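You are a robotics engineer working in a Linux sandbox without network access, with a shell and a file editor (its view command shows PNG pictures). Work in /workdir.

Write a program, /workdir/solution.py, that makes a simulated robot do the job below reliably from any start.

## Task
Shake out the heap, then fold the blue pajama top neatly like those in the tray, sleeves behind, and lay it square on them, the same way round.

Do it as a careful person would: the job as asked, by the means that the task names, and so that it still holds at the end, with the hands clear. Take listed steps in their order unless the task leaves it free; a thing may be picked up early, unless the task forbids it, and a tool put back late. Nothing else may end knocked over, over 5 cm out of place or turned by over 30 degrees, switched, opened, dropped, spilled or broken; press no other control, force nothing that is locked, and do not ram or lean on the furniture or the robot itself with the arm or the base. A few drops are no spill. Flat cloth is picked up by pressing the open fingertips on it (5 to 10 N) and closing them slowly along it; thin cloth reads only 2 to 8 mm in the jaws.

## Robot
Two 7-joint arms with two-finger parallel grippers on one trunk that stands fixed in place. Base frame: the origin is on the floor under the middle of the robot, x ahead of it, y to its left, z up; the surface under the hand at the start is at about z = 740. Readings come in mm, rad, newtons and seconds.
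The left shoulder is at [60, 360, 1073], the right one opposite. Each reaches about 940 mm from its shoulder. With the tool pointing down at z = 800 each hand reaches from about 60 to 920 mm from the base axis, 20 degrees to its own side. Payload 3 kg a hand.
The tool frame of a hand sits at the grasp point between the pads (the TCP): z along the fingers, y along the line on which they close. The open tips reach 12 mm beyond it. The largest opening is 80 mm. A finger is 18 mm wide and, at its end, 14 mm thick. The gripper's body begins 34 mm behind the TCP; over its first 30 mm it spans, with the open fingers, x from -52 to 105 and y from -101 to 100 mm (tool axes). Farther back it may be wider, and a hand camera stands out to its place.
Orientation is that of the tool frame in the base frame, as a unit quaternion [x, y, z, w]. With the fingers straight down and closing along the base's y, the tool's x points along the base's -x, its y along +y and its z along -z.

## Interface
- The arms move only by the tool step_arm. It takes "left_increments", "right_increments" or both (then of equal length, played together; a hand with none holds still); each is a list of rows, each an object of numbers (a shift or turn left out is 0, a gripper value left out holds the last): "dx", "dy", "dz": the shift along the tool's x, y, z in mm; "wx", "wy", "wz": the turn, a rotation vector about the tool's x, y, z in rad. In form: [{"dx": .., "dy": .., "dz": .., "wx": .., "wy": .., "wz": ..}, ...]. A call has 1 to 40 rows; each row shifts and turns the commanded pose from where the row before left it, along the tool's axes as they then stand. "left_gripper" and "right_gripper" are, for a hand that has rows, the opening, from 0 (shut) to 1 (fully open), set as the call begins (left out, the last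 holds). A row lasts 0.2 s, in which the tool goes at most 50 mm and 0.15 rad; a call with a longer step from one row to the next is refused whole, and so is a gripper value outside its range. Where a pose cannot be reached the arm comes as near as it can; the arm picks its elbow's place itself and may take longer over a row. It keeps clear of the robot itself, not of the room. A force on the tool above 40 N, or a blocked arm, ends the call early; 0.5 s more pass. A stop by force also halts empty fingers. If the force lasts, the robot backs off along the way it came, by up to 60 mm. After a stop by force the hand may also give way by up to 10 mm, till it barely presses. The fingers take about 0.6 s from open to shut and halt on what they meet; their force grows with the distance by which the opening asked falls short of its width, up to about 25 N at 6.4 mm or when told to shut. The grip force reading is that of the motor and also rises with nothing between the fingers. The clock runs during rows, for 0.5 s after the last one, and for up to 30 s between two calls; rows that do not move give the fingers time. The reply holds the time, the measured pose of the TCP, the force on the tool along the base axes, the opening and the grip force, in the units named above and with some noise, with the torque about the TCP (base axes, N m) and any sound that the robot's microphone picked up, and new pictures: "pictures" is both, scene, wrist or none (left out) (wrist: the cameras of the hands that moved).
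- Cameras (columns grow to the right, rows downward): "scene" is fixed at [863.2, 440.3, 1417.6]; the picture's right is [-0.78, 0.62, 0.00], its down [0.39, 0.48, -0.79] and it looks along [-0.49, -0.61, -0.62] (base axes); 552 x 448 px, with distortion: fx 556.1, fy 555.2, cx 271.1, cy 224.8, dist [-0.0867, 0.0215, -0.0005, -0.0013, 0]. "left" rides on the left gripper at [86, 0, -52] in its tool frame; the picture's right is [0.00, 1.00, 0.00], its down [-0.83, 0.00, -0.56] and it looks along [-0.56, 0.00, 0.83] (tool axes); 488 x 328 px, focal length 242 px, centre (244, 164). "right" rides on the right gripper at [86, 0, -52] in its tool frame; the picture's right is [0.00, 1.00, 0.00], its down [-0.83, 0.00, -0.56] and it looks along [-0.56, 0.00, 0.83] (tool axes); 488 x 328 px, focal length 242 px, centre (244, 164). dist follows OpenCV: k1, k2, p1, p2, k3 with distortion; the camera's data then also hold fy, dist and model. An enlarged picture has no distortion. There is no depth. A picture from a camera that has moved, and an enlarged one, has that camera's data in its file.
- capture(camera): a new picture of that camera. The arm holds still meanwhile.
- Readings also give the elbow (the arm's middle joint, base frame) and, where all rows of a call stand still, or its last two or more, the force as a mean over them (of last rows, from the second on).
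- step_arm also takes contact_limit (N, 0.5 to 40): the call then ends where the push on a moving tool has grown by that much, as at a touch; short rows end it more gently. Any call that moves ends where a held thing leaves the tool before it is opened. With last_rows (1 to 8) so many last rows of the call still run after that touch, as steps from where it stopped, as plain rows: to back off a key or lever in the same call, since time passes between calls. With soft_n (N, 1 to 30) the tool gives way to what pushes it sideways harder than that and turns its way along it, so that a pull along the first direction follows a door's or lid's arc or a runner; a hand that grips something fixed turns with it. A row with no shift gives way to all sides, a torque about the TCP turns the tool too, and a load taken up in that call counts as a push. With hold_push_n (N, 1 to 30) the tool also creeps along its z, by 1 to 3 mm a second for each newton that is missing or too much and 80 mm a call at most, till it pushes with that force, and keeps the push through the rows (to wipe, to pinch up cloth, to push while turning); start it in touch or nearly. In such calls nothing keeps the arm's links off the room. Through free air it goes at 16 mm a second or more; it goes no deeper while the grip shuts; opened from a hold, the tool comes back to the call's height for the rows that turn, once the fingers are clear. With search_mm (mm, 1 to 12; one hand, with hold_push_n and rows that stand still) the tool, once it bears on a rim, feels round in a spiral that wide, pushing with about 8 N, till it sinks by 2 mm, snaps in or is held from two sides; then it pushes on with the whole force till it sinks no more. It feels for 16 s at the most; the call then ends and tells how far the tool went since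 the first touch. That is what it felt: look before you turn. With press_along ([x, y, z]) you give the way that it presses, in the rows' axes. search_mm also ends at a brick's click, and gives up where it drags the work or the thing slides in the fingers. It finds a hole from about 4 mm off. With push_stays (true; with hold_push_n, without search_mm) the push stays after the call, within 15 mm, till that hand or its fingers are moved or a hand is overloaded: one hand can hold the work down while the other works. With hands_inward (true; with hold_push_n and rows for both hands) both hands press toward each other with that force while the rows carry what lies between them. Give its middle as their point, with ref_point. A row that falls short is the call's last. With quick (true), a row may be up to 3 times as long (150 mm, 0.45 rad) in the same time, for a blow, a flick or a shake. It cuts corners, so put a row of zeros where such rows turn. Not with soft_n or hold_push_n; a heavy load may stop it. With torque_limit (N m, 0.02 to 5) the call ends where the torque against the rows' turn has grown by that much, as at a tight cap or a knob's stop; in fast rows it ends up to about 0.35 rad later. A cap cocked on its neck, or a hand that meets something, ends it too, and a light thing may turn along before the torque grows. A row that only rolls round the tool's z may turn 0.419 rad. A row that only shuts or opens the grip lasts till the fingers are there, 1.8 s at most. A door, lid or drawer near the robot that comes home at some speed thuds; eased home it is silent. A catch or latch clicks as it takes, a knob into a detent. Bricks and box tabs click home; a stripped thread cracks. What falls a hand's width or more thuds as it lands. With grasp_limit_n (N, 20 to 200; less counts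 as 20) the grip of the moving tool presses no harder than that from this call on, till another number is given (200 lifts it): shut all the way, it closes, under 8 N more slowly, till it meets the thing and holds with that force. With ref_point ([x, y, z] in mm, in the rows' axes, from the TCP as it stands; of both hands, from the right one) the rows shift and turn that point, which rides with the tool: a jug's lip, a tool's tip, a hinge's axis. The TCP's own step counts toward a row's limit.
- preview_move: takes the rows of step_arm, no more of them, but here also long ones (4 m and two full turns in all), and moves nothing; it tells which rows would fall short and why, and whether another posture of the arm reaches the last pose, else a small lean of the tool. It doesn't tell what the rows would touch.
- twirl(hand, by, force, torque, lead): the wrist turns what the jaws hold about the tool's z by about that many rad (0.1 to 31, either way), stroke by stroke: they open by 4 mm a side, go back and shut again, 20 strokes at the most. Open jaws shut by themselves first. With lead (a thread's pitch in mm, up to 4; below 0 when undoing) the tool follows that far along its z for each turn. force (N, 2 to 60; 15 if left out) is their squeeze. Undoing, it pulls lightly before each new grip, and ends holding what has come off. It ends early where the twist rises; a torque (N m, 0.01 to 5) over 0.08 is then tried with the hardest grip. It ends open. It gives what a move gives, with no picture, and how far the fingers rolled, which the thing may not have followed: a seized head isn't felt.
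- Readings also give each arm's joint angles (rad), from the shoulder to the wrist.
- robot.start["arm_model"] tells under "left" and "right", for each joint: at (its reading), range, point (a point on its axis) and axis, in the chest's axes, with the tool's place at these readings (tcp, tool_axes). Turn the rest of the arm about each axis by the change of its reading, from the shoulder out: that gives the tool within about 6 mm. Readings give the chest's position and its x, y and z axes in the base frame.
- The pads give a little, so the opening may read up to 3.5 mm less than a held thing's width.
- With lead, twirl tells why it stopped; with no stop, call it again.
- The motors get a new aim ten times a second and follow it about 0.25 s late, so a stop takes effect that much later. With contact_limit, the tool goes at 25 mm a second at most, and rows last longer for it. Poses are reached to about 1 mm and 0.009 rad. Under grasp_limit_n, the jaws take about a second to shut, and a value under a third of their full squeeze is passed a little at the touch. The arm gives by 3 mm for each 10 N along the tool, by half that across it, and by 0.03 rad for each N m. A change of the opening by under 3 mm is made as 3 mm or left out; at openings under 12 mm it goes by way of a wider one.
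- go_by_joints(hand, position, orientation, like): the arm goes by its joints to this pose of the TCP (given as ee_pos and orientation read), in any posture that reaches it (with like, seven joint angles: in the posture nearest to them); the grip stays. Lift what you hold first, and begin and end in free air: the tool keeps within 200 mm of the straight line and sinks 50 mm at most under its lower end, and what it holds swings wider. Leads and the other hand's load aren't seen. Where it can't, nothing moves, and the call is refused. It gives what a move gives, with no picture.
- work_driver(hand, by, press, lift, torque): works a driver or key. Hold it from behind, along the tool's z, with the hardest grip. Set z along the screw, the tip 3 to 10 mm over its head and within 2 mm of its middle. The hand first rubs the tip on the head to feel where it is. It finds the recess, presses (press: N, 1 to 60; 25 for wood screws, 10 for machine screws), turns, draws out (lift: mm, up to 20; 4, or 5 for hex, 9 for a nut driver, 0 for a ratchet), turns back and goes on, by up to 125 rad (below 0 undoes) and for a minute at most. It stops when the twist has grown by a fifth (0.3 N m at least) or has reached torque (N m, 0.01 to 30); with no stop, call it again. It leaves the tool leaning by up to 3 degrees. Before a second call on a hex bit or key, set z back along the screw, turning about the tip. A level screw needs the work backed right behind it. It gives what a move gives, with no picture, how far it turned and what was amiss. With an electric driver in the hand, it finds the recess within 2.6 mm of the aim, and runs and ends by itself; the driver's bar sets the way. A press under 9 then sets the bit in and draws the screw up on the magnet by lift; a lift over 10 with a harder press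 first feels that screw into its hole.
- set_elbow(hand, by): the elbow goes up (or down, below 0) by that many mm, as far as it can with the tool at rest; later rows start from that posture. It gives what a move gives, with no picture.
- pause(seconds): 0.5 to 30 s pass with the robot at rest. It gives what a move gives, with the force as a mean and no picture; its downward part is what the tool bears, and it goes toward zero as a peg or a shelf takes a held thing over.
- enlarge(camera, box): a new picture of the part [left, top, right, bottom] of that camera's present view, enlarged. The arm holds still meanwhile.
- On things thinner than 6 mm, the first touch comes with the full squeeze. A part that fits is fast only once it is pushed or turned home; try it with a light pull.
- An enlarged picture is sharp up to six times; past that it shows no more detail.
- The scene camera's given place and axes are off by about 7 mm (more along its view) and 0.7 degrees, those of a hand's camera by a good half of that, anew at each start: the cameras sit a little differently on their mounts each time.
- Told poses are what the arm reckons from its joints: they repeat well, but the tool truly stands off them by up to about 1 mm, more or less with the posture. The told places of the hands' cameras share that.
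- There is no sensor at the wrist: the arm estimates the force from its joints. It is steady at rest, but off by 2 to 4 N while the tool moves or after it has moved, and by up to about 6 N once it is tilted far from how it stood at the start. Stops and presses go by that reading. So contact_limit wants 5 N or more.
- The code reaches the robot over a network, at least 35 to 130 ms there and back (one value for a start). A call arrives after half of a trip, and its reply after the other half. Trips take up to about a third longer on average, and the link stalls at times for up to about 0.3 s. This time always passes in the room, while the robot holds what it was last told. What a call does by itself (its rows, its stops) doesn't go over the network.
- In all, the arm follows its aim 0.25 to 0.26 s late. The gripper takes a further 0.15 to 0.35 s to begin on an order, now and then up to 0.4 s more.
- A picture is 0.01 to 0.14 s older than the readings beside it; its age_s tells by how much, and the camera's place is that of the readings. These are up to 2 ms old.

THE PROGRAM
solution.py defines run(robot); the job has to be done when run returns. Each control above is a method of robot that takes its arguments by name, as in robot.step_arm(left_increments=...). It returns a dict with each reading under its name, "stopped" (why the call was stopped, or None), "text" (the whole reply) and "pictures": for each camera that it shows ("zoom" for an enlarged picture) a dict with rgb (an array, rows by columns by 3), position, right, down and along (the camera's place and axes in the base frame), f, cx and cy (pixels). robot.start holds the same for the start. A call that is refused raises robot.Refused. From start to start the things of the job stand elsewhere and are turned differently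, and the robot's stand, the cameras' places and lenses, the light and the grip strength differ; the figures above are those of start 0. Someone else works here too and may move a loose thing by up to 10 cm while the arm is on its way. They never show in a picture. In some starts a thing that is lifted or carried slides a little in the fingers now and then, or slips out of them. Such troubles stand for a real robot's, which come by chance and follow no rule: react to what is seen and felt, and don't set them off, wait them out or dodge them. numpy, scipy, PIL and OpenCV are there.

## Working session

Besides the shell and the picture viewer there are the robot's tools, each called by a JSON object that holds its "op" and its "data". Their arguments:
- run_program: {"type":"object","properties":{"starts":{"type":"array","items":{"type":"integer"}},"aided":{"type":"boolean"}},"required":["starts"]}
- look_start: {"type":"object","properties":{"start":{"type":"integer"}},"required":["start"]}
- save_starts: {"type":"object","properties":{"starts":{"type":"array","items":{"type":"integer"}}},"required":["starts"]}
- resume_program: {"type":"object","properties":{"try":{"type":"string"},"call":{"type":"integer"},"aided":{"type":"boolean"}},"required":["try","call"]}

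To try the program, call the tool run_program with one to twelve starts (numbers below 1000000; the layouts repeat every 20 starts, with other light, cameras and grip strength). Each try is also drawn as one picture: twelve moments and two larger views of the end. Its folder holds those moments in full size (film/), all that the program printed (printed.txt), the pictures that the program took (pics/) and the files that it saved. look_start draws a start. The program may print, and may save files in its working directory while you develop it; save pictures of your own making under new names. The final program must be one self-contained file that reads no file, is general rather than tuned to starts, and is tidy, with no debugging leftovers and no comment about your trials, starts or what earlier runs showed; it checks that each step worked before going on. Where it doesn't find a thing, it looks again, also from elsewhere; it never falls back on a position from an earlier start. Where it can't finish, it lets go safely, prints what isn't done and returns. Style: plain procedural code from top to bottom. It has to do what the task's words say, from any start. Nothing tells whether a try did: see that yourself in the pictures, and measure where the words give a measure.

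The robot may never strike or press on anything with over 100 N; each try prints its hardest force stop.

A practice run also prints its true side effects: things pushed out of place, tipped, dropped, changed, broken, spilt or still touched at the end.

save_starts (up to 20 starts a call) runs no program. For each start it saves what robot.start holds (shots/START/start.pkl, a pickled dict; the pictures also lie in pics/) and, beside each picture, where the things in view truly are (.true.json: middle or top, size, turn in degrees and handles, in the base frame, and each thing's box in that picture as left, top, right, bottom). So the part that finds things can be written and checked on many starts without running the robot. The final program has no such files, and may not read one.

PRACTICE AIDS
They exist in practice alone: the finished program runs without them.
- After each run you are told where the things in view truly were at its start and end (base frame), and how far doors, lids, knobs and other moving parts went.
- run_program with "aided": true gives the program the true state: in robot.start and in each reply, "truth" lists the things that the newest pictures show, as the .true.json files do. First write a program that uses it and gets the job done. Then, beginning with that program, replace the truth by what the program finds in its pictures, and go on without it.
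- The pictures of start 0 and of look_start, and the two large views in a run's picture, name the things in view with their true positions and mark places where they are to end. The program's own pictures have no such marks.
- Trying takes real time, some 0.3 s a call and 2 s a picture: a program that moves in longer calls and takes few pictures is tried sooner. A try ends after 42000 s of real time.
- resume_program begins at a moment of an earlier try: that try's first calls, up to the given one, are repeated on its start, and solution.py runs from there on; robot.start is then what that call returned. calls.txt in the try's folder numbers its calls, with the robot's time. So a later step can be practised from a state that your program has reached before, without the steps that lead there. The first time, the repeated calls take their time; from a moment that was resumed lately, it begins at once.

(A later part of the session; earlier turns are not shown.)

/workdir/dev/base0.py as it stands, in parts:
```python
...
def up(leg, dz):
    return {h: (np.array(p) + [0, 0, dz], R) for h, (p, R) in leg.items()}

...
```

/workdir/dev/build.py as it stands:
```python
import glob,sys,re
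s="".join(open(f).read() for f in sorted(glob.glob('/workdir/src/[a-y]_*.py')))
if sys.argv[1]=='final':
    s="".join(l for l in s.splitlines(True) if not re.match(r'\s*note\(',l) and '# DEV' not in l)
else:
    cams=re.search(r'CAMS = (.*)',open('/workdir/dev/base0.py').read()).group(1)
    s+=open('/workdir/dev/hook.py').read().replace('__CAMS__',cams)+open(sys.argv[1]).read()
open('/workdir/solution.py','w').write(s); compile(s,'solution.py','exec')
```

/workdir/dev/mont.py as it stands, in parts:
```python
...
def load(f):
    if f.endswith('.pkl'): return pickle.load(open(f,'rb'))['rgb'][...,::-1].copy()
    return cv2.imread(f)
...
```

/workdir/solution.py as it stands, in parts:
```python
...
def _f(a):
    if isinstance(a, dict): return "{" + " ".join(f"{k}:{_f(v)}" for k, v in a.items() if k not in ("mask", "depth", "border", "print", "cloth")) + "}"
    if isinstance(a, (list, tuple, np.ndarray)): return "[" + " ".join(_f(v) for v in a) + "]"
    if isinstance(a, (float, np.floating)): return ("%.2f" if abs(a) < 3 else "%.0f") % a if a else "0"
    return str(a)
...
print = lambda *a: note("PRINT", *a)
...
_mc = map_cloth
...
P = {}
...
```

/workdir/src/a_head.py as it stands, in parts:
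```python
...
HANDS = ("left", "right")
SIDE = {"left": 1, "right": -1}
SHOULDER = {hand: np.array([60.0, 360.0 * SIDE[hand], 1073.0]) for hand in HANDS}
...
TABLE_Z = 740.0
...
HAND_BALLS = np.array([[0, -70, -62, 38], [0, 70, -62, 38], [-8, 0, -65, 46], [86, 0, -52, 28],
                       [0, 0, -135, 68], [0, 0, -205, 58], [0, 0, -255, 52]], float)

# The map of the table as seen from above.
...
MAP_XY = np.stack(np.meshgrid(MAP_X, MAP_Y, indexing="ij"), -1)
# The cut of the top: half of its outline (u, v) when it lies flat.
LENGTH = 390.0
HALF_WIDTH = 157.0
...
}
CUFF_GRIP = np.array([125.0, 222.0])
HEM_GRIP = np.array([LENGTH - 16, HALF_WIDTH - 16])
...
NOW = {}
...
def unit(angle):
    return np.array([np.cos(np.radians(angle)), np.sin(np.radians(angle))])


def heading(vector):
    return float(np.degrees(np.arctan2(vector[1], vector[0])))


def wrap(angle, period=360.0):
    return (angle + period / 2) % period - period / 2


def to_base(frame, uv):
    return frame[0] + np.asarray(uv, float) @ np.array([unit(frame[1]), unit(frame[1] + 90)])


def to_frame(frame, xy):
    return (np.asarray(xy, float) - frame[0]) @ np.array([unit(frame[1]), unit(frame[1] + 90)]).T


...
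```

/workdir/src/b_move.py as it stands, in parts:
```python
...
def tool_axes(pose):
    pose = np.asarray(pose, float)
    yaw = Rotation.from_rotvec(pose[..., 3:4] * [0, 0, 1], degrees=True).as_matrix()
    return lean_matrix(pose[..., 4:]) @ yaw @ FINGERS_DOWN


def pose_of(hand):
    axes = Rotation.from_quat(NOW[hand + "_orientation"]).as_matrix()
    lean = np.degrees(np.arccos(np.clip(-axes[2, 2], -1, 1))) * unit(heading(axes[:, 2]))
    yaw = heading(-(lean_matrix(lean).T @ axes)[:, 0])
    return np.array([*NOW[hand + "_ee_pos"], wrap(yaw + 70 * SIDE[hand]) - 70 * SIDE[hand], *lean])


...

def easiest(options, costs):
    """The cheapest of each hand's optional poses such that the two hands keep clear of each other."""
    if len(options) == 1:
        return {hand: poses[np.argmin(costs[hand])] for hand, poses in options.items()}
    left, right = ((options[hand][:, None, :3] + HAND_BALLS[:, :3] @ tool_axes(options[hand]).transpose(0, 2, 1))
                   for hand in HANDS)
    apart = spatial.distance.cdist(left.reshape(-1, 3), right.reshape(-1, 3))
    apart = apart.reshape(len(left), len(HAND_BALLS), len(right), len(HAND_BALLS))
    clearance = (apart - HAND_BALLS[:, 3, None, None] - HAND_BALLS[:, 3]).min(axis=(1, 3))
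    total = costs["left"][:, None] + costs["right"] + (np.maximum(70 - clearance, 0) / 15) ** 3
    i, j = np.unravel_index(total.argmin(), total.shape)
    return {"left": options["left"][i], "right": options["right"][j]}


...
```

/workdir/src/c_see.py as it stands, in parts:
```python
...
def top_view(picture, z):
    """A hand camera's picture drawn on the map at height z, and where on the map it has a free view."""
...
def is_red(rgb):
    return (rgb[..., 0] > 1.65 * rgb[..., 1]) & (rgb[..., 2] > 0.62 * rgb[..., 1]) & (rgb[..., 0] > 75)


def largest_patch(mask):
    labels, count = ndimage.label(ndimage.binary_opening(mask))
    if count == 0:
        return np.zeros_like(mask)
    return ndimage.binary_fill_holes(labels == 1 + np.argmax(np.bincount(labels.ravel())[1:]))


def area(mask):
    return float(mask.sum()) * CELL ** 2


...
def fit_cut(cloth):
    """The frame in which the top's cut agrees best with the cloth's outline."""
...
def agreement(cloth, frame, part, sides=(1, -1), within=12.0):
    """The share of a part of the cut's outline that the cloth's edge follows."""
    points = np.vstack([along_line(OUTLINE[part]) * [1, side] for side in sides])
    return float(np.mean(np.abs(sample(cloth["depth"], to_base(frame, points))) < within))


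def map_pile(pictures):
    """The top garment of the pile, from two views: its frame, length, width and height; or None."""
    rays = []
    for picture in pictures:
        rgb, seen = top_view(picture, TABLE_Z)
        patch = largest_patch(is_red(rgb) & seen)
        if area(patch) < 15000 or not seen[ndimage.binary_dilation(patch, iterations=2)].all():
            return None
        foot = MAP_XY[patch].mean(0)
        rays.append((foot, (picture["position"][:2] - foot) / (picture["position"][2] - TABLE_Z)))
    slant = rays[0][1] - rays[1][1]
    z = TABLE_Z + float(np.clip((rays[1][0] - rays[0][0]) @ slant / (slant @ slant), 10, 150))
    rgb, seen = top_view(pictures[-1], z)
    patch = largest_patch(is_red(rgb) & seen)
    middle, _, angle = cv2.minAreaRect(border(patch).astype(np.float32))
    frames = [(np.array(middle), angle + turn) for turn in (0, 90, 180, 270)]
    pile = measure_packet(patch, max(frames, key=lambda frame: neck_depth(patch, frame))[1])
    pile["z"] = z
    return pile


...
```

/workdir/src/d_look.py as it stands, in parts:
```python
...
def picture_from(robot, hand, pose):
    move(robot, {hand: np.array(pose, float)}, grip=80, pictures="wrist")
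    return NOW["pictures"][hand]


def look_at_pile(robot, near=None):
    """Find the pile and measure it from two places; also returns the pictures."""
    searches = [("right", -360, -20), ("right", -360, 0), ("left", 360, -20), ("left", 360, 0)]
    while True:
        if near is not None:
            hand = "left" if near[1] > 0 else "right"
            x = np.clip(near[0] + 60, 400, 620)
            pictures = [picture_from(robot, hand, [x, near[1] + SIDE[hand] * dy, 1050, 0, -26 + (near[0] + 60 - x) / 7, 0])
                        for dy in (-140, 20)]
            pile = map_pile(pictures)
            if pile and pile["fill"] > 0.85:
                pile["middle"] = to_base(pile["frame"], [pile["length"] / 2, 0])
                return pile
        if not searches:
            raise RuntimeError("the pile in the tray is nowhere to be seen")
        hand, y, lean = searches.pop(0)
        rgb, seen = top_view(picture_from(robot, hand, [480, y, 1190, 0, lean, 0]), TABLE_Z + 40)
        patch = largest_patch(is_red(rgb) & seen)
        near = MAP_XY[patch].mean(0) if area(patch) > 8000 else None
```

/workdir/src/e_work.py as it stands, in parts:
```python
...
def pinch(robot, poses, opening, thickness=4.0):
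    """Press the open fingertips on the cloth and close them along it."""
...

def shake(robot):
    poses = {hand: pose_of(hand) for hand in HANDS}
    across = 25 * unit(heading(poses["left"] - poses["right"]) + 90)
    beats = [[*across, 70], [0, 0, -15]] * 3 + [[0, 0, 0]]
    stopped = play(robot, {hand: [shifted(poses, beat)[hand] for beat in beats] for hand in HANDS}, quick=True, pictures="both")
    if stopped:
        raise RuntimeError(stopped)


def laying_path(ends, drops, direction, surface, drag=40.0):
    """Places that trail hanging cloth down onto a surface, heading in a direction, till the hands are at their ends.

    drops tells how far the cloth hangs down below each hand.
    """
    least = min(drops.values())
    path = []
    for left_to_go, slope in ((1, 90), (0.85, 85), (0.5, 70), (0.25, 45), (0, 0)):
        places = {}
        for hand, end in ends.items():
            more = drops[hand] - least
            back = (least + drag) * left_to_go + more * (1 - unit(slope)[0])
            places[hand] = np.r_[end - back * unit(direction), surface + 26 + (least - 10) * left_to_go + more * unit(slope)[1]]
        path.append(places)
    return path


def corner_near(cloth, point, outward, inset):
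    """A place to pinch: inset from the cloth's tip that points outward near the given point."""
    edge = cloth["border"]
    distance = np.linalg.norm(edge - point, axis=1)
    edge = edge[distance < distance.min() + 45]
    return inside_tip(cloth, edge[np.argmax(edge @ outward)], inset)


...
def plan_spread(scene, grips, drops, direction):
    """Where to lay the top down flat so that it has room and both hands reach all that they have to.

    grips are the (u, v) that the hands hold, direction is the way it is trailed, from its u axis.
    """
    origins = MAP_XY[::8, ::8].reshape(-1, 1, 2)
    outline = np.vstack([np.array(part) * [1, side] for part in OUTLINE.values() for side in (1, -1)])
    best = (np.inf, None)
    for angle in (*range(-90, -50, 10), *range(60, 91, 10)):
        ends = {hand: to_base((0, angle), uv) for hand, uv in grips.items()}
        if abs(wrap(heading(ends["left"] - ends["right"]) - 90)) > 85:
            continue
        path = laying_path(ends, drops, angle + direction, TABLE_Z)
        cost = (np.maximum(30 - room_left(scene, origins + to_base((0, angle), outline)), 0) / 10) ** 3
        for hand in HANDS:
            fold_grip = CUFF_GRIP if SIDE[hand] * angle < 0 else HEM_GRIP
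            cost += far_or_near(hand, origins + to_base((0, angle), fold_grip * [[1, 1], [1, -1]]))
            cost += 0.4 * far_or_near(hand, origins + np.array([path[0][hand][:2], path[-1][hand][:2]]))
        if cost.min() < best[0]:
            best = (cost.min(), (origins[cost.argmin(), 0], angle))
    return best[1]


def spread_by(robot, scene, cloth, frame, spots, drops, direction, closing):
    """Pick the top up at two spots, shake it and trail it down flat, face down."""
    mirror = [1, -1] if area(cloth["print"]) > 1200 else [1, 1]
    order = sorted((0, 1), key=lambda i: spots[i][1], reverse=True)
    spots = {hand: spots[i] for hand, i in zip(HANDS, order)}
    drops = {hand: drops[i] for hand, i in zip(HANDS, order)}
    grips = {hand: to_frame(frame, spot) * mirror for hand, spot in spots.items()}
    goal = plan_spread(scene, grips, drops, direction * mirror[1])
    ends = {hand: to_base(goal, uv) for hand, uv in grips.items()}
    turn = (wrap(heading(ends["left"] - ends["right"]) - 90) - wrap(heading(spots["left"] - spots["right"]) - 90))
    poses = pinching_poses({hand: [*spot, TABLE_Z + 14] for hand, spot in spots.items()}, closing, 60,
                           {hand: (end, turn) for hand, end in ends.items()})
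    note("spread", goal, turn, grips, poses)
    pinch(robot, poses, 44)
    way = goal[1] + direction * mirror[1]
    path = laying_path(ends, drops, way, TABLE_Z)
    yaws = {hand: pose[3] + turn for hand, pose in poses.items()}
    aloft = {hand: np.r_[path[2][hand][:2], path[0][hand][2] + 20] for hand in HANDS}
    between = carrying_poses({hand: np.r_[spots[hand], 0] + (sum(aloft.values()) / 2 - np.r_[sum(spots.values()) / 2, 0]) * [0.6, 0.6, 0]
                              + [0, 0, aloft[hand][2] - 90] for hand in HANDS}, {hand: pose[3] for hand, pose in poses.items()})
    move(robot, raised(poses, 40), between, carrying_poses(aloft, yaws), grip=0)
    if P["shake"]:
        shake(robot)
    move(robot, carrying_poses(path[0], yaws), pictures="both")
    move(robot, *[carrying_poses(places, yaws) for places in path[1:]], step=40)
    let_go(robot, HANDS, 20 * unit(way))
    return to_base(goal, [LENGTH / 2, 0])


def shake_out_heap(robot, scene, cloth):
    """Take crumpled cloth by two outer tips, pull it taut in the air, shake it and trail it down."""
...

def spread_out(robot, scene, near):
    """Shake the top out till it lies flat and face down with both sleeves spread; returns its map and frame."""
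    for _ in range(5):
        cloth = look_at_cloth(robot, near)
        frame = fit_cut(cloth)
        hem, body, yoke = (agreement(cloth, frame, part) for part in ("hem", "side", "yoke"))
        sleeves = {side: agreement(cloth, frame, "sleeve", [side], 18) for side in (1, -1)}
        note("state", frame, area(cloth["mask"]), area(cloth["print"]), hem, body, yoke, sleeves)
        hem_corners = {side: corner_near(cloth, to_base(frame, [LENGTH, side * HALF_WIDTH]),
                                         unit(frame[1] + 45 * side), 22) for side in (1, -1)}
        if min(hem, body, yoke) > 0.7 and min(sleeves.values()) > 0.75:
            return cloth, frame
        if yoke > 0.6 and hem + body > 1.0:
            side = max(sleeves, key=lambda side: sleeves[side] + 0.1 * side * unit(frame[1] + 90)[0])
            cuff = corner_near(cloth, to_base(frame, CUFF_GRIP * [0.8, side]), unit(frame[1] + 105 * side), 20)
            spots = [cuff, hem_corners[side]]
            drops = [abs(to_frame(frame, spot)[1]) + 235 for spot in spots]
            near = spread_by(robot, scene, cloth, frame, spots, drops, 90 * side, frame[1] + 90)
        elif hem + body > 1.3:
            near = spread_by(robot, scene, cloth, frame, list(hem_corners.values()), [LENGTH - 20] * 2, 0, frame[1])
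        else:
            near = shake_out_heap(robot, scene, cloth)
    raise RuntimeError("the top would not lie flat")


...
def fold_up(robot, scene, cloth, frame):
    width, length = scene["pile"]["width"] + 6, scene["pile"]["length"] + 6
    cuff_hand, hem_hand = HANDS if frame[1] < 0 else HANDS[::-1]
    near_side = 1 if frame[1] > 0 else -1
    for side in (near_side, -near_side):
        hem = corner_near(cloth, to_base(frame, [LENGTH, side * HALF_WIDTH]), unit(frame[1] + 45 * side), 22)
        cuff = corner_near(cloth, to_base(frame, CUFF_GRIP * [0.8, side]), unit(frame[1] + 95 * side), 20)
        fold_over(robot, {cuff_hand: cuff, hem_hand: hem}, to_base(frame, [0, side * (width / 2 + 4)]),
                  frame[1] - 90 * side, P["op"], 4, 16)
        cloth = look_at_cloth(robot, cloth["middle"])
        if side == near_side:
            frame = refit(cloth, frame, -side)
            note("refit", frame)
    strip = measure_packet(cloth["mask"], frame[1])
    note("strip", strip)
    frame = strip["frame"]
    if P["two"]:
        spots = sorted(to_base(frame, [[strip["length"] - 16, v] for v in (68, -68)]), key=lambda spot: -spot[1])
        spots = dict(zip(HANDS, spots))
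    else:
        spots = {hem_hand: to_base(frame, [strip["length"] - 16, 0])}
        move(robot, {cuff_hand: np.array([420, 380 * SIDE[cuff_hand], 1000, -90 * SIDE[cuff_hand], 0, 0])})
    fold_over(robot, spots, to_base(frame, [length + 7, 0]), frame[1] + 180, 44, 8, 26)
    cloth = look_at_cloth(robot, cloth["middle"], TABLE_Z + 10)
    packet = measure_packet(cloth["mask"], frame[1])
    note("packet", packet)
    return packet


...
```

```bash
cd /workdir; cat > dev/ed.py <<'EOF'
def rep(f,a,b,n=1):
    f='/workdir/src/'+f; s=open(f).read(); assert s.count(a)>=1 and (n==0 or s.count(a)==n),(f,a,s.count(a)); open(f,'w').write(s.replace(a,b))
def fn(f,name,new):
    import re
    f='/workdir/src/'+f; s=open(f).read(); m=re.search(r'^def %s\(.*?(?=^def |^# ---|\Z)'%name,s,re.S|re.M); assert m,name
    open(f,'w').write(s[:m.start()]+(new.strip('\n')+'\n\n\n' if new.strip() else '')+s[m.end():])
EOF
python3 - <<'EOF'
import sys; sys.path.insert(0,'/workdir/dev')
from ed import *
s=open('/workdir/src/a_head.py').read(); a=s.index('LENGTH = 390'); b=s.index('CUFF_GRIP')
open('/workdir/src/a_head.py','w').write(s[:a]+'''LENGTH = 431.0
HALF_WIDTH = 158.0
OUTLINE = {
    "yoke": [(16, 0), (13, 28), (0, 53), (17, 72), (42, 135)],
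    "sleeve": [(42, 135), (103, 247), (180, 201), (173, 161)],
    "side": [(200, HALF_WIDTH), (LENGTH, HALF_WIDTH)],
    "hem": [(LENGTH, HALF_WIDTH), (LENGTH, 0)],
}
'''+s[b:])
rep('a_head.py','[0, 0, -255, 52]], float)','[0, 0, -255, 52]], float)\nARM_RADII = np.r_[HAND_BALLS[:, 3], 60, 60, 60, 60]')
fn('c_see.py','is_red','''
def red_patch(picture, z):
    """The largest red patch of a picture on the map, and whether it is wholly in view."""
    rgb, seen = top_view(picture, z)
    tint = rgb / np.median(picture["rgb"][:220].reshape(-1, 3), axis=0)
    patch = largest_patch((tint[..., 0] > 1.4 * tint[..., 1]) & (tint[..., 2] > 0.8 * tint[..., 1])
                          & (tint[..., 0] > 0.42) & seen)
    return patch, bool(seen[ndimage.binary_dilation(patch, iterations=2)].all())
''')
rep('c_see.py','''        rgb, seen = top_view(picture, TABLE_Z)
        patch = largest_patch(is_red(rgb) & seen)
        if area(patch) < 15000 or not seen[ndimage.binary_dilation(patch, iterations=2)].all():''','''        patch, whole = red_patch(picture, TABLE_Z)
        if area(patch) < 20000 or not whole:''')
rep('c_see.py','''    rgb, seen = top_view(pictures[-1], z)
    patch = largest_patch(is_red(rgb) & seen)
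''','''    patch, _ = red_patch(pictures[-1], z)
''')
rep('d_look.py','''        rgb, seen = top_view(picture_from(robot, hand, [480, y, 1190, 0, lean, 0]), TABLE_Z + 40)
        patch = largest_patch(is_red(rgb) & seen)
''','''        patch, _ = red_patch(picture_from(robot, hand, [480, y, 1190, 0, lean, 0]), TABLE_Z + 40)
''')
fn('b_move.py','strain','''
def wrist_from_shoulder(hand, poses):
    """Where the arm's wrist joint is for each pose, seen from its shoulder."""
    fingers = tool_axes(poses)[..., 2]
    flange = poses[..., :3] - 207 * fingers - SHOULDER[hand]
    across = flange - np.sum(flange * fingers, -1, keepdims=True) * fingers
    return flange - 88 * across / np.linalg.norm(across, axis=-1, keepdims=True)


def arm_balls(hand, poses):
    """The middles of the balls that cover the hand and the forearm for each pose, with the elbow up."""
    wrist = wrist_from_shoulder(hand, poses)
    reach = np.linalg.norm(wrist, axis=-1, keepdims=True)
    upward = np.cross(np.cross(wrist, [0, 0, 1]), wrist)
    along = (reach ** 2 + 327 ** 2 - 393 ** 2) / (2 * reach)
    elbow = (along * wrist / reach
             + np.sqrt(np.maximum(327 ** 2 - along ** 2, 0)) * upward / np.linalg.norm(upward, axis=-1, keepdims=True))
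    forearm = np.stack([SHOULDER[hand] + wrist + share * (elbow - wrist) for share in (0, 0.2, 0.4, 0.6)], 1)
    return np.hstack([poses[:, None, :3] + HAND_BALLS[:, :3] @ tool_axes(poses).transpose(0, 2, 1), forearm])


def strain(hand, poses):
    """How awkward each pose is for the arm: too far, too near, or with the wrist wound up."""
    wrist = wrist_from_shoulder(hand, poses)
    bearing = np.degrees(np.arctan2(wrist[..., 1], wrist[..., 0]))
    wind = np.abs(SIDE[hand] * (poses[..., 3] - bearing) + 45)
    return ((np.maximum(np.linalg.norm(wrist, axis=-1) - 640, 0) / 20) ** 3 + (np.maximum(wind - 120, 0) / 12) ** 3
            + (np.maximum(215 - np.linalg.norm(wrist[..., :2], axis=-1), 0) / 20) ** 2
            + np.sum(poses[..., 4:] ** 2, -1) / 25 ** 2)
''')
fn('b_move.py','easiest','''
def easiest(options, costs):
    """The cheapest of each hand's optional poses such that the two arms keep clear of each other."""
    if len(options) == 1:
        return {hand: poses[np.argmin(costs[hand])] for hand, poses in options.items()}
    left, right = (arm_balls(hand, options[hand]) for hand in HANDS)
    apart = spatial.distance.cdist(left.reshape(-1, 3), right.reshape(-1, 3)).reshape(left.shape[:2] + right.shape[:2])
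    clearance = (apart - ARM_RADII[:, None, None] - ARM_RADII).min(axis=(1, 3))
    total = costs["left"][:, None] + costs["right"] + (np.maximum(70 - clearance, 0) / 15) ** 3
    i, j = np.unravel_index(total.argmin(), total.shape)
    return {"left": options["left"][i], "right": options["right"][j]}
''')
fn('e_work.py','laying_path','''
def laying_path(ends, drops, direction, surface, drag):
    """Places that trail hanging cloth down onto a surface, heading in a direction, till the hands are at their ends.

    drops tells how far the cloth hangs down below each hand; drag is how far it slides on the surface.
    """
    least = min(drops.values())
    path = []
    for to_go, to_drag, slope in ((1, 1, 90), (0.85, 0.5, 85), (0.5, 0.25, 70), (0.25, 0.25, 45), (0, 0, 0)):
        places = {}
        for hand, end in ends.items():
            more = drops[hand] - least
            back = least * to_go + drag * to_drag + more * (1 - unit(slope)[0])
            places[hand] = np.r_[end - back * unit(direction), surface + 25 + (least - 20) * to_go + more * unit(slope)[1]]
        path.append(places)
    return path
''')
rep('e_work.py','''    for angle in (*range(-90, -50, 10), *range(60, 91, 10)):
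        ends = {hand: to_base((0, angle), uv) for hand, uv in grips.items()}
        if abs(wrap(heading(ends["left"] - ends["right"]) - 90)) > 85:
            continue
        path = laying_path(ends, drops, angle + direction, TABLE_Z)''','''    for angle in np.sign(scene["pile"]["middle"][1]) * np.arange(60, 90, 6):
        ends = {hand: to_base((0, angle), uv) for hand, uv in grips.items()}
        path = laying_path(ends, drops, angle + direction, TABLE_Z, P["drag"])''')
rep('e_work.py','path = laying_path(ends, drops, way, TABLE_Z)','path = laying_path(ends, drops, way, TABLE_Z, P["drag"])')
rep('e_work.py','''    order = sorted((0, 1), key=lambda i: spots[i][1], reverse=True)
''','''    order = sorted((0, 1), key=lambda i: spots[i] @ unit(90 + 30 * np.sign(scene["pile"]["middle"][1])), reverse=True)
    if direction == 0:
        mirror = [1, np.sign(to_frame(frame, spots[order[0]])[1])]
''')
rep('e_work.py','''closing, 60,''','''closing, 25,''')
rep('e_work.py','''    pinch(robot, poses, 44)
''','''    pinch(robot, poses, P["hop"])
''')
rep('e_work.py','''    if P["shake"]:
        shake(robot)
''','''    shake(robot)
''')
fn('e_work.py','spread_out','''
def sleeve_share(cloth, frame, side):
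    """How much of a spread sleeve's area lies outside the body on this side."""
    u, v = to_frame(frame, MAP_XY[cloth["mask"]]).T
    return area((side * v > HALF_WIDTH + 8) & (u < 230)) / 6000


def spread_out(robot, scene, near):
    """Shake the top out till it lies flat and face down with both sleeves spread; returns its map and frame."""
    for attempt in range(5):
        cloth = look_at_cloth(robot, near)
        frame = fit_cut(cloth)
        hem, body, yoke = (agreement(cloth, frame, part, within=within) for part, within in (("hem", 18), ("side", 12), ("yoke", 14)))
        sleeves = {side: sleeve_share(cloth, frame, side) for side in (1, -1)}
        note("state", frame, area(cloth["mask"]), area(cloth["print"]), hem, body, yoke, sleeves)
        hem_corners = {side: corner_near(cloth, to_base(frame, [LENGTH, side * HALF_WIDTH]),
                                         unit(frame[1] + 45 * side), 22) for side in (1, -1)}
        if min(hem, body, yoke) > (0.65 if attempt < 3 else 0) and min(sleeves.values()) > 0.35:
            return cloth, frame
        if yoke > 0.4 and hem + body > 1.0:
            side = max(sleeves, key=lambda side: sleeves[side] + 0.3 * side * unit(frame[1] + 90)[0])
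            cuff = corner_near(cloth, to_base(frame, CUFF_GRIP * [0.7, side]), unit(frame[1] + 125 * side), 20)
            spots = [cuff, hem_corners[side]]
            drops = [abs(to_frame(frame, spot)[1]) + 235 for spot in spots]
            near = spread_by(robot, scene, cloth, frame, spots, drops, 90 * side, frame[1] + 90)
        elif hem + body > 1.3:
            near = spread_by(robot, scene, cloth, frame, list(hem_corners.values()), [LENGTH - 15] * 2, 0, frame[1] + P["hdir"])
        else:
            near = shake_out_heap(robot, scene, cloth)
    raise RuntimeError("the top would not lie flat")
''')
rep('e_work.py','scene["pile"]["width"] + 6, scene["pile"]["length"] + 6','scene["pile"]["width"] + 8, scene["pile"]["length"] + 10')
EOF
cat > dev/v2.py <<'EOF'
def variant(k):
    i = [0, 3, 7, 12, 2, 8, 14, 16, 19, 4].index(k)
    return dict(inset=24, drag=[50, 90][i % 2], hop=[40, 30][i // 5], hdir=[90, 90, 0][i % 3], op=[40, 30][i // 2 % 2], two=i % 3 == 1, top=[50, 66][i // 5], tin=[15, 22][i // 5], lean=[25, 0, 35, 25][i % 4])
EOF
python3 dev/build.py dev/v2.py; cat > dev/dry.py <<'EOF'
import os; os.chdir('/tmp')
exec(open('/workdir/solution.py').read())
import builtins,glob
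VERB=[0]
def note(*a):
    if VERB[0]: builtins.print(" ".join(_f(x) for x in a))
NOW.update(pickle.load(open('/workdir/shots/0/start.pkl','rb')))
def PIC(d,i):
    p=pickle.load(open(f'/workdir/runs/{d}/p{i}.pkl','rb')); p['rgb']=cv2.imread(f'/workdir/runs/{d}/p{i}.png')[...,::-1].copy(); return p
class R:
    def step_arm(s,**kw):
        o={'stopped':None}
        for h in HANDS:
            p=np.array(NOW[h+'_ee_pos']); A=Rotation.from_quat(NOW[h+'_orientation']).as_matrix()
            rows=kw.get(h+'_increments',[]); assert len(rows)<=40
            for r in rows:
                v=list(r.values()); assert kw.get('quick') or (np.linalg.norm(v[:3])<=50 and np.linalg.norm(v[3:])<=.15),v
                p=p+A@v[:3]; A=A@Rotation.from_rotvec(v[3:]).as_matrix()
            o[h+'_ee_pos']=p; o[h+'_orientation']=Rotation.from_matrix(A).as_quat()
        NOW.update(o); note('   ',[(pose_of(h),strain(h,pose_of(h))) for h in HANDS])
        return o
    def capture(s,**k): pass
EOF
cat > /tmp/t.py <<'EOF'
exec(open('/workdir/dev/dry.py').read())
for k in (12,0,19,8): builtins.print(_f(map_pile([PIC(f'008_start{k}',i) for i in ('002r','003r')])))
P.update(variant(3))
cs=[_mc([PIC('008_start4','%03dz'%i) for i in (n,n+1)],744) for n in (6,20,32,32,32,32,32,32)]
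look_at_cloth=lambda *a: cs.pop(0)
mid=[547,-437]; scene=dict(pile=dict(middle=np.array(mid),frame=(np.array(mid)+[108,0],180),length=216,width=174,z=785),edge=320)
c,F=spread_out(R(),scene,None); builtins.print(len(cs),[sleeve_share(c,F,s) for s in (1,-1)]); fold_up(R(),scene,c,F)
EOF
python3 /tmp/t.py
```

```text
{frame:[[475 -361] -153] length:218 width:175 excess:5 fill:0.96 z:781}
{frame:[[492 -321] -150] length:218 width:176 excess:4 fill:0.96 z:778}
{frame:[[588 -183] -175] length:213 width:173 excess:3 fill:0.97 z:783}
{frame:[[584 -493] -180] length:214 width:174 excess:4 fill:0.96 z:768}
5 [0.36666666666666664, 0.6826666666666666]
```

```bash
cd /workdir; ls; ls runs; cat dev/v2.py; cat src/e_work.py
```

```text
dev
pics
runs
shots
solution.py
src
start0
002_start7
003_start0
004_start0
004_start13
004_start3
004_start6
005_start0
006_start0
007_start0
007_start12
007_start13
007_start14
007_start2
007_start3
007_start7
007_start8
008_start0
008_start12
008_start14
008_start16
008_start19
008_start2
008_start3
008_start4
008_start7
008_start8
def variant(k):
    i = [0, 3, 7, 12, 2, 8, 14, 16, 19, 4].index(k)
    return dict(inset=24, drag=[50, 90][i % 2], hop=[40, 30][i // 5], hdir=[90, 90, 0][i % 3], op=[40, 30][i // 2 % 2], two=i % 3 == 1, top=[50, 66][i // 5], tin=[15, 22][i // 5], lean=[25, 0, 35, 25][i % 4])

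# ---------------------------------------------------------------- handling cloth

def holds(hand):
    return NOW[hand + "_finger_gap"] > 0.9


def pinch(robot, poses, opening, thickness=4.0):
    """Press the open fingertips on the cloth and close them along it."""
    move(robot, raised(poses, 110), grip=opening, pictures="wrist")
    move(robot, raised(poses, 25 + thickness), raised(poses, thickness), step=30)
    hold_still(robot, poses, 2, hold_push_n=7)
    hold_still(robot, poses, 1, hold_push_n=7, grip=0, pictures="both")
    if not all(holds(hand) for hand in poses):
        raise RuntimeError("the fingers closed on no cloth")


def let_go(robot, hands, away=(0, 0), opening=40):
    hold_still(robot, hands, 1, grip=opening, pictures="both")
    poses = {hand: pose_of(hand) for hand in hands}
    move(robot, shifted(poses, [*away, 12]), shifted(poses, [*away, 100]))


def shake(robot):
    poses = {hand: pose_of(hand) for hand in HANDS}
    across = 25 * unit(heading(poses["left"] - poses["right"]) + 90)
    beats = [[*across, 70], [0, 0, -15]] * 3 + [[0, 0, 0]]
    stopped = play(robot, {hand: [shifted(poses, beat)[hand] for beat in beats] for hand in HANDS}, quick=True, pictures="both")
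    if stopped:
        raise RuntimeError(stopped)


def laying_path(ends, drops, direction, surface, drag):
    """Places that trail hanging cloth down onto a surface, heading in a direction, till the hands are at their ends.

    drops tells how far the cloth hangs down below each hand; drag is how far it slides on the surface.
    """
    least = min(drops.values())
    path = []
    for to_go, to_drag, slope in ((1, 1, 90), (0.85, 0.5, 85), (0.5, 0.25, 70), (0.25, 0.25, 45), (0, 0, 0)):
        places = {}
        for hand, end in ends.items():
            more = drops[hand] - least
            back = least * to_go + drag * to_drag + more * (1 - unit(slope)[0])
            places[hand] = np.r_[end - back * unit(direction), surface + 25 + (least - 20) * to_go + more * unit(slope)[1]]
        path.append(places)
    return path


def corner_near(cloth, point, outward, inset):
    """A place to pinch: inset from the cloth's tip that points outward near the given point."""
    edge = cloth["border"]
    distance = np.linalg.norm(edge - point, axis=1)
    edge = edge[distance < distance.min() + 45]
    return inside_tip(cloth, edge[np.argmax(edge @ outward)], inset)


def inside_tip(cloth, tip, inset):
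    points = MAP_XY[cloth["mask"]]
    return tip + inset * unit(heading(points[np.linalg.norm(points - tip, axis=1) < 45].mean(0) - tip))


def room_left(scene, points):
    """How far the points keep from the tray and from the table's near edge."""
    pile = scene["pile"]
    u, v = np.moveaxis(to_frame((pile["middle"], pile["frame"][1]), points), -1, 0)
    from_tray = np.maximum(np.abs(u) - pile["length"] / 2, np.abs(v) - pile["width"] / 2) - 40
    return np.minimum(from_tray, points[..., 0] - scene["edge"]).min(-1)


def far_or_near(hand, places):
    distance = np.linalg.norm(places[..., :2] - SHOULDER[hand][:2], axis=-1)
    return np.sum((np.maximum(distance - 680, 0) / 60) ** 3 + (np.maximum(380 - distance, 0) / 50) ** 3, -1)


def plan_spread(scene, grips, drops, direction):
    """Where to lay the top down flat so that it has room and both hands reach all that they have to.

    grips are the (u, v) that the hands hold, direction is the way it is trailed, from its u axis.
    """
    origins = MAP_XY[::8, ::8].reshape(-1, 1, 2)
    outline = np.vstack([np.array(part) * [1, side] for part in OUTLINE.values() for side in (1, -1)])
    best = (np.inf, None)
    for angle in np.sign(scene["pile"]["middle"][1]) * np.arange(60, 90, 6):
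        ends = {hand: to_base((0, angle), uv) for hand, uv in grips.items()}
        path = laying_path(ends, drops, angle + direction, TABLE_Z, P["drag"])
        cost = (np.maximum(30 - room_left(scene, origins + to_base((0, angle), outline)), 0) / 10) ** 3
        for hand in HANDS:
            fold_grip = CUFF_GRIP if SIDE[hand] * angle < 0 else HEM_GRIP
            cost += far_or_near(hand, origins + to_base((0, angle), fold_grip * [[1, 1], [1, -1]]))
            cost += 0.4 * far_or_near(hand, origins + np.array([path[0][hand][:2], path[-1][hand][:2]]))
        if cost.min() < best[0]:
            best = (cost.min(), (origins[cost.argmin(), 0], angle))
    return best[1]


def spread_by(robot, scene, cloth, frame, spots, drops, direction, closing):
    """Pick the top up at two spots, shake it and trail it down flat, face down."""
    mirror = [1, -1] if area(cloth["print"]) > 1200 else [1, 1]
    order = sorted((0, 1), key=lambda i: spots[i] @ unit(90 + 30 * np.sign(scene["pile"]["middle"][1])), reverse=True)
    if direction == 0:
        mirror = [1, np.sign(to_frame(frame, spots[order[0]])[1])]
    spots = {hand: spots[i] for hand, i in zip(HANDS, order)}
    drops = {hand: drops[i] for hand, i in zip(HANDS, order)}
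    grips = {hand: to_frame(frame, spot) * mirror for hand, spot in spots.items()}
    goal = plan_spread(scene, grips, drops, direction * mirror[1])
    ends = {hand: to_base(goal, uv) for hand, uv in grips.items()}
    turn = (wrap(heading(ends["left"] - ends["right"]) - 90) - wrap(heading(spots["left"] - spots["right"]) - 90))
    poses = pinching_poses({hand: [*spot, TABLE_Z + 14] for hand, spot in spots.items()}, closing, 25,
                           {hand: (end, turn) for hand, end in ends.items()})
    note("spread", goal, turn, grips, poses)
    pinch(robot, poses, P["hop"])
    way = goal[1] + direction * mirror[1]
    path = laying_path(ends, drops, way, TABLE_Z, P["drag"])
    yaws = {hand: pose[3] + turn for hand, pose in poses.items()}
    aloft = {hand: np.r_[path[2][hand][:2], path[0][hand][2] + 20] for hand in HANDS}
    between = carrying_poses({hand: np.r_[spots[hand], 0] + (sum(aloft.values()) / 2 - np.r_[sum(spots.values()) / 2, 0]) * [0.6, 0.6, 0]
                              + [0, 0, aloft[hand][2] - 90] for hand in HANDS}, {hand: pose[3] for hand, pose in poses.items()})
    move(robot, raised(poses, 40), between, carrying_poses(aloft, yaws), grip=0)
    shake(robot)
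    move(robot, carrying_poses(path[0], yaws), pictures="both")
    move(robot, *[carrying_poses(places, yaws) for places in path[1:]], step=40)
    let_go(robot, HANDS, 20 * unit(way))
    return to_base(goal, [LENGTH / 2, 0])


def shake_out_heap(robot, scene, cloth):
    """Take crumpled cloth by two outer tips, pull it taut in the air, shake it and trail it down."""
    edge = cloth["border"]
    apart = spatial.distance.cdist(edge, edge)
    tips = sorted(edge[list(np.unravel_index(apart.argmax(), apart.shape))], key=lambda tip: -tip[1])
    places = {hand: [*inside_tip(cloth, tip, P["inset"]), TABLE_Z + 14] for hand, tip in zip(HANDS, tips)}
    across = heading(tips[0] - tips[1]) - 90
    poses = pinching_poses(places, across, 40)
    note("heap", tips, poses)
    pinch(robot, poses, 50)
    y = next(y for y in sorted(range(-300, 301, 10), key=abs)
             if room_left(scene, np.array([[x, y + dy] for x in (420, 520, 620) for dy in (-230, 0, 230)])) > 0)
    yaws = {hand: -90 * SIDE[hand] for hand in HANDS}

    def abreast(x, z, half):
        return carrying_poses({hand: [x, y + SIDE[hand] * half, z] for hand in HANDS}, yaws)

    half = max(np.linalg.norm(tips[0] - tips[1]) / 2 - 30, 95)
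    move(robot, raised(poses, 80), abreast(560, 1120, half), grip=0)
    play(robot, rows_through([abreast(560, 1120, 300)], 10), contact_limit=5)
    half = (pose_of("left")[1] - pose_of("right")[1]) / 2 - 5
    move(robot, abreast(560, 1120, half))
    shake(robot)
    x = max(scene["edge"] + 50, 340)
    move(robot, abreast(x + 350, 1090, half), abreast(x + 300, 1020, half), abreast(x + 20, TABLE_Z + 40, half),
         abreast(x, TABLE_Z + 26, half - 10))
    let_go(robot, HANDS)
    return np.array([x + 140, y])


def sleeve_share(cloth, frame, side):
    """How much of a spread sleeve's area lies outside the body on this side."""
    u, v = to_frame(frame, MAP_XY[cloth["mask"]]).T
    return area((side * v > HALF_WIDTH + 8) & (u < 230)) / 6000


def spread_out(robot, scene, near):
    """Shake the top out till it lies flat and face down with both sleeves spread; returns its map and frame."""
    for attempt in range(5):
        cloth = look_at_cloth(robot, near)
        frame = fit_cut(cloth)
        hem, body, yoke = (agreement(cloth, frame, part, within=within) for part, within in (("hem", 18), ("side", 12), ("yoke", 14)))
        sleeves = {side: sleeve_share(cloth, frame, side) for side in (1, -1)}
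        note("state", frame, area(cloth["mask"]), area(cloth["print"]), hem, body, yoke, sleeves)
        hem_corners = {side: corner_near(cloth, to_base(frame, [LENGTH, side * HALF_WIDTH]),
                                         unit(frame[1] + 45 * side), 22) for side in (1, -1)}
        if min(hem, body, yoke) > (0.65 if attempt < 3 else 0) and min(sleeves.values()) > 0.35:
            return cloth, frame
        if yoke > 0.4 and hem + body > 1.0:
            side = max(sleeves, key=lambda side: sleeves[side] + 0.3 * side * unit(frame[1] + 90)[0])
            cuff = corner_near(cloth, to_base(frame, CUFF_GRIP * [0.7, side]), unit(frame[1] + 125 * side), 20)
            spots = [cuff, hem_corners[side]]
            drops = [abs(to_frame(frame, spot)[1]) + 235 for spot in spots]
            near = spread_by(robot, scene, cloth, frame, spots, drops, 90 * side, frame[1] + 90)
        elif hem + body > 1.3:
            near = spread_by(robot, scene, cloth, frame, list(hem_corners.values()), [LENGTH - 15] * 2, 0, frame[1] + P["hdir"])
        else:
            near = shake_out_heap(robot, scene, cloth)
    raise RuntimeError("the top would not lie flat")


def fold_over(robot, spots, line, inward, opening, thickness, pile_up):
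    """Pinch the cloth at the spots and turn it over the line through a point, toward the heading inward."""
    poses = pinching_poses({hand: [*spot, TABLE_Z + 14] for hand, spot in spots.items()}, inward, 15)
    note("fold", spots, line, inward, poses)
    pinch(robot, poses, opening, thickness)
    yaws = {hand: pose[3] for hand, pose in poses.items()}
    waypoints = []
    for angle in (35, 70, 110, 145, 180):
        places = {}
        for hand, spot in spots.items():
            radius = (line - spot) @ unit(inward) - opening / 2
            places[hand] = np.r_[spot + radius * (1 - unit(angle)[0]) * unit(inward),
                                 TABLE_Z + 16 + 0.75 * radius * unit(angle)[1] + pile_up * angle / 180]
        waypoints.append(carrying_poses(places, yaws))
    move(robot, *waypoints, step=20, grip=0, pictures="both")
    let_go(robot, list(spots), 45 * unit(inward))


def fold_up(robot, scene, cloth, frame):
    width, length = scene["pile"]["width"] + 8, scene["pile"]["length"] + 10
    cuff_hand, hem_hand = HANDS if frame[1] < 0 else HANDS[::-1]
    near_side = 1 if frame[1] > 0 else -1
    for side in (near_side, -near_side):
        hem = corner_near(cloth, to_base(frame, [LENGTH, side * HALF_WIDTH]), unit(frame[1] + 45 * side), 22)
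        cuff = corner_near(cloth, to_base(frame, CUFF_GRIP * [0.8, side]), unit(frame[1] + 95 * side), 20)
        fold_over(robot, {cuff_hand: cuff, hem_hand: hem}, to_base(frame, [0, side * (width / 2 + 4)]),
                  frame[1] - 90 * side, P["op"], 4, 16)
        cloth = look_at_cloth(robot, cloth["middle"])
        if side == near_side:
            frame = refit(cloth, frame, -side)
            note("refit", frame)
    strip = measure_packet(cloth["mask"], frame[1])
    note("strip", strip)
    frame = strip["frame"]
    if P["two"]:
        spots = sorted(to_base(frame, [[strip["length"] - 16, v] for v in (68, -68)]), key=lambda spot: -spot[1])
        spots = dict(zip(HANDS, spots))
    else:
        spots = {hem_hand: to_base(frame, [strip["length"] - 16, 0])}
        move(robot, {cuff_hand: np.array([420, 380 * SIDE[cuff_hand], 1000, -90 * SIDE[cuff_hand], 0, 0])})
    fold_over(robot, spots, to_base(frame, [length + 7, 0]), frame[1] + 180, 44, 8, 26)
    cloth = look_at_cloth(robot, cloth["middle"], TABLE_Z + 10)
    packet = measure_packet(cloth["mask"], frame[1])
    note("packet", packet)
    return packet


def lay_on_pile(robot, scene, packet):
    pile = scene["pile"]
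    hand, other = HANDS if pile["middle"][1] > 0 else HANDS[::-1]
    opening, inset = P["top"], P["tin"]
    spot = to_base(packet["frame"], [packet["length"] - inset, 0])
    drop = packet["length"] - inset - opening / 2
    way = pile["frame"][1]
    end = to_base(pile["frame"], [drop + (pile["length"] - packet["length"]) / 2, 0])
    turn = wrap(way + 180 - packet["frame"][1])
    poses = pinching_poses({hand: [*spot, TABLE_Z + 14]}, packet["frame"][1], 3, {hand: (end, turn)})
    note("carry", poses, turn, end)
    move(robot, {other: np.array([420, 380 * SIDE[other], 1000, -90 * SIDE[other], 0, -25 * SIDE[other]]), hand: raised(poses, 200)[hand]})
    pinch(robot, poses, opening, 12)
    yaws = {hand: poses[hand][3] + turn}
    path = [carrying_poses(places, yaws) for places in laying_path({hand: end}, {hand: drop}, way, pile["z"], 30)]
    path[-1][hand][4:] = -P["lean"] * unit(way)
    path[-2][hand][4:] = -P["lean"] * unit(way)
    move(robot, shifted(poses, [*(-80 * unit(packet["frame"][1])), drop + 100]), step=25, grip=0, pictures="both")
    robot.capture(camera=other)
    move(robot, {**raised(path[0], 30), other: np.array([330, pile["middle"][1] + 380, 950, -65, *(30 * unit(-65))])}, step=25, pictures="both")
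    move(robot, *path[:3], step=20, pictures="both")
    robot.capture(camera=other)
    move(robot, *path[3:], step=20, pictures="both")
    robot.capture(camera=other)
    let_go(robot, [hand], 45 * unit(way), 50)
    robot.capture(camera=other)
    x, y = pile["middle"]
    picture = picture_from(robot, hand, [x + 40, y, 1050, 0, -26, 0])
    cloth = map_cloth([picture], pile["z"] + 12)
    note("final", measure_packet(cloth["mask"], way), pile)
    close_up(robot, hand, picture, np.c_[cloth["border"], np.full(len(cloth["border"]), 830)])


def run(robot):
    NOW.update(robot.start)
    pile = look_at_pile(robot)
    picture = picture_from(robot, "left", [450, 250, 1150, 0, -30, 0])
    scene = {"pile": pile, "edge": near_table_edge(picture, pile["middle"][0])}
    note("scene", scene)
    cloth, frame = spread_out(robot, scene, np.array([560, 0]))
    packet = fold_up(robot, scene, cloth, frame)
    lay_on_pile(robot, scene, packet)
```

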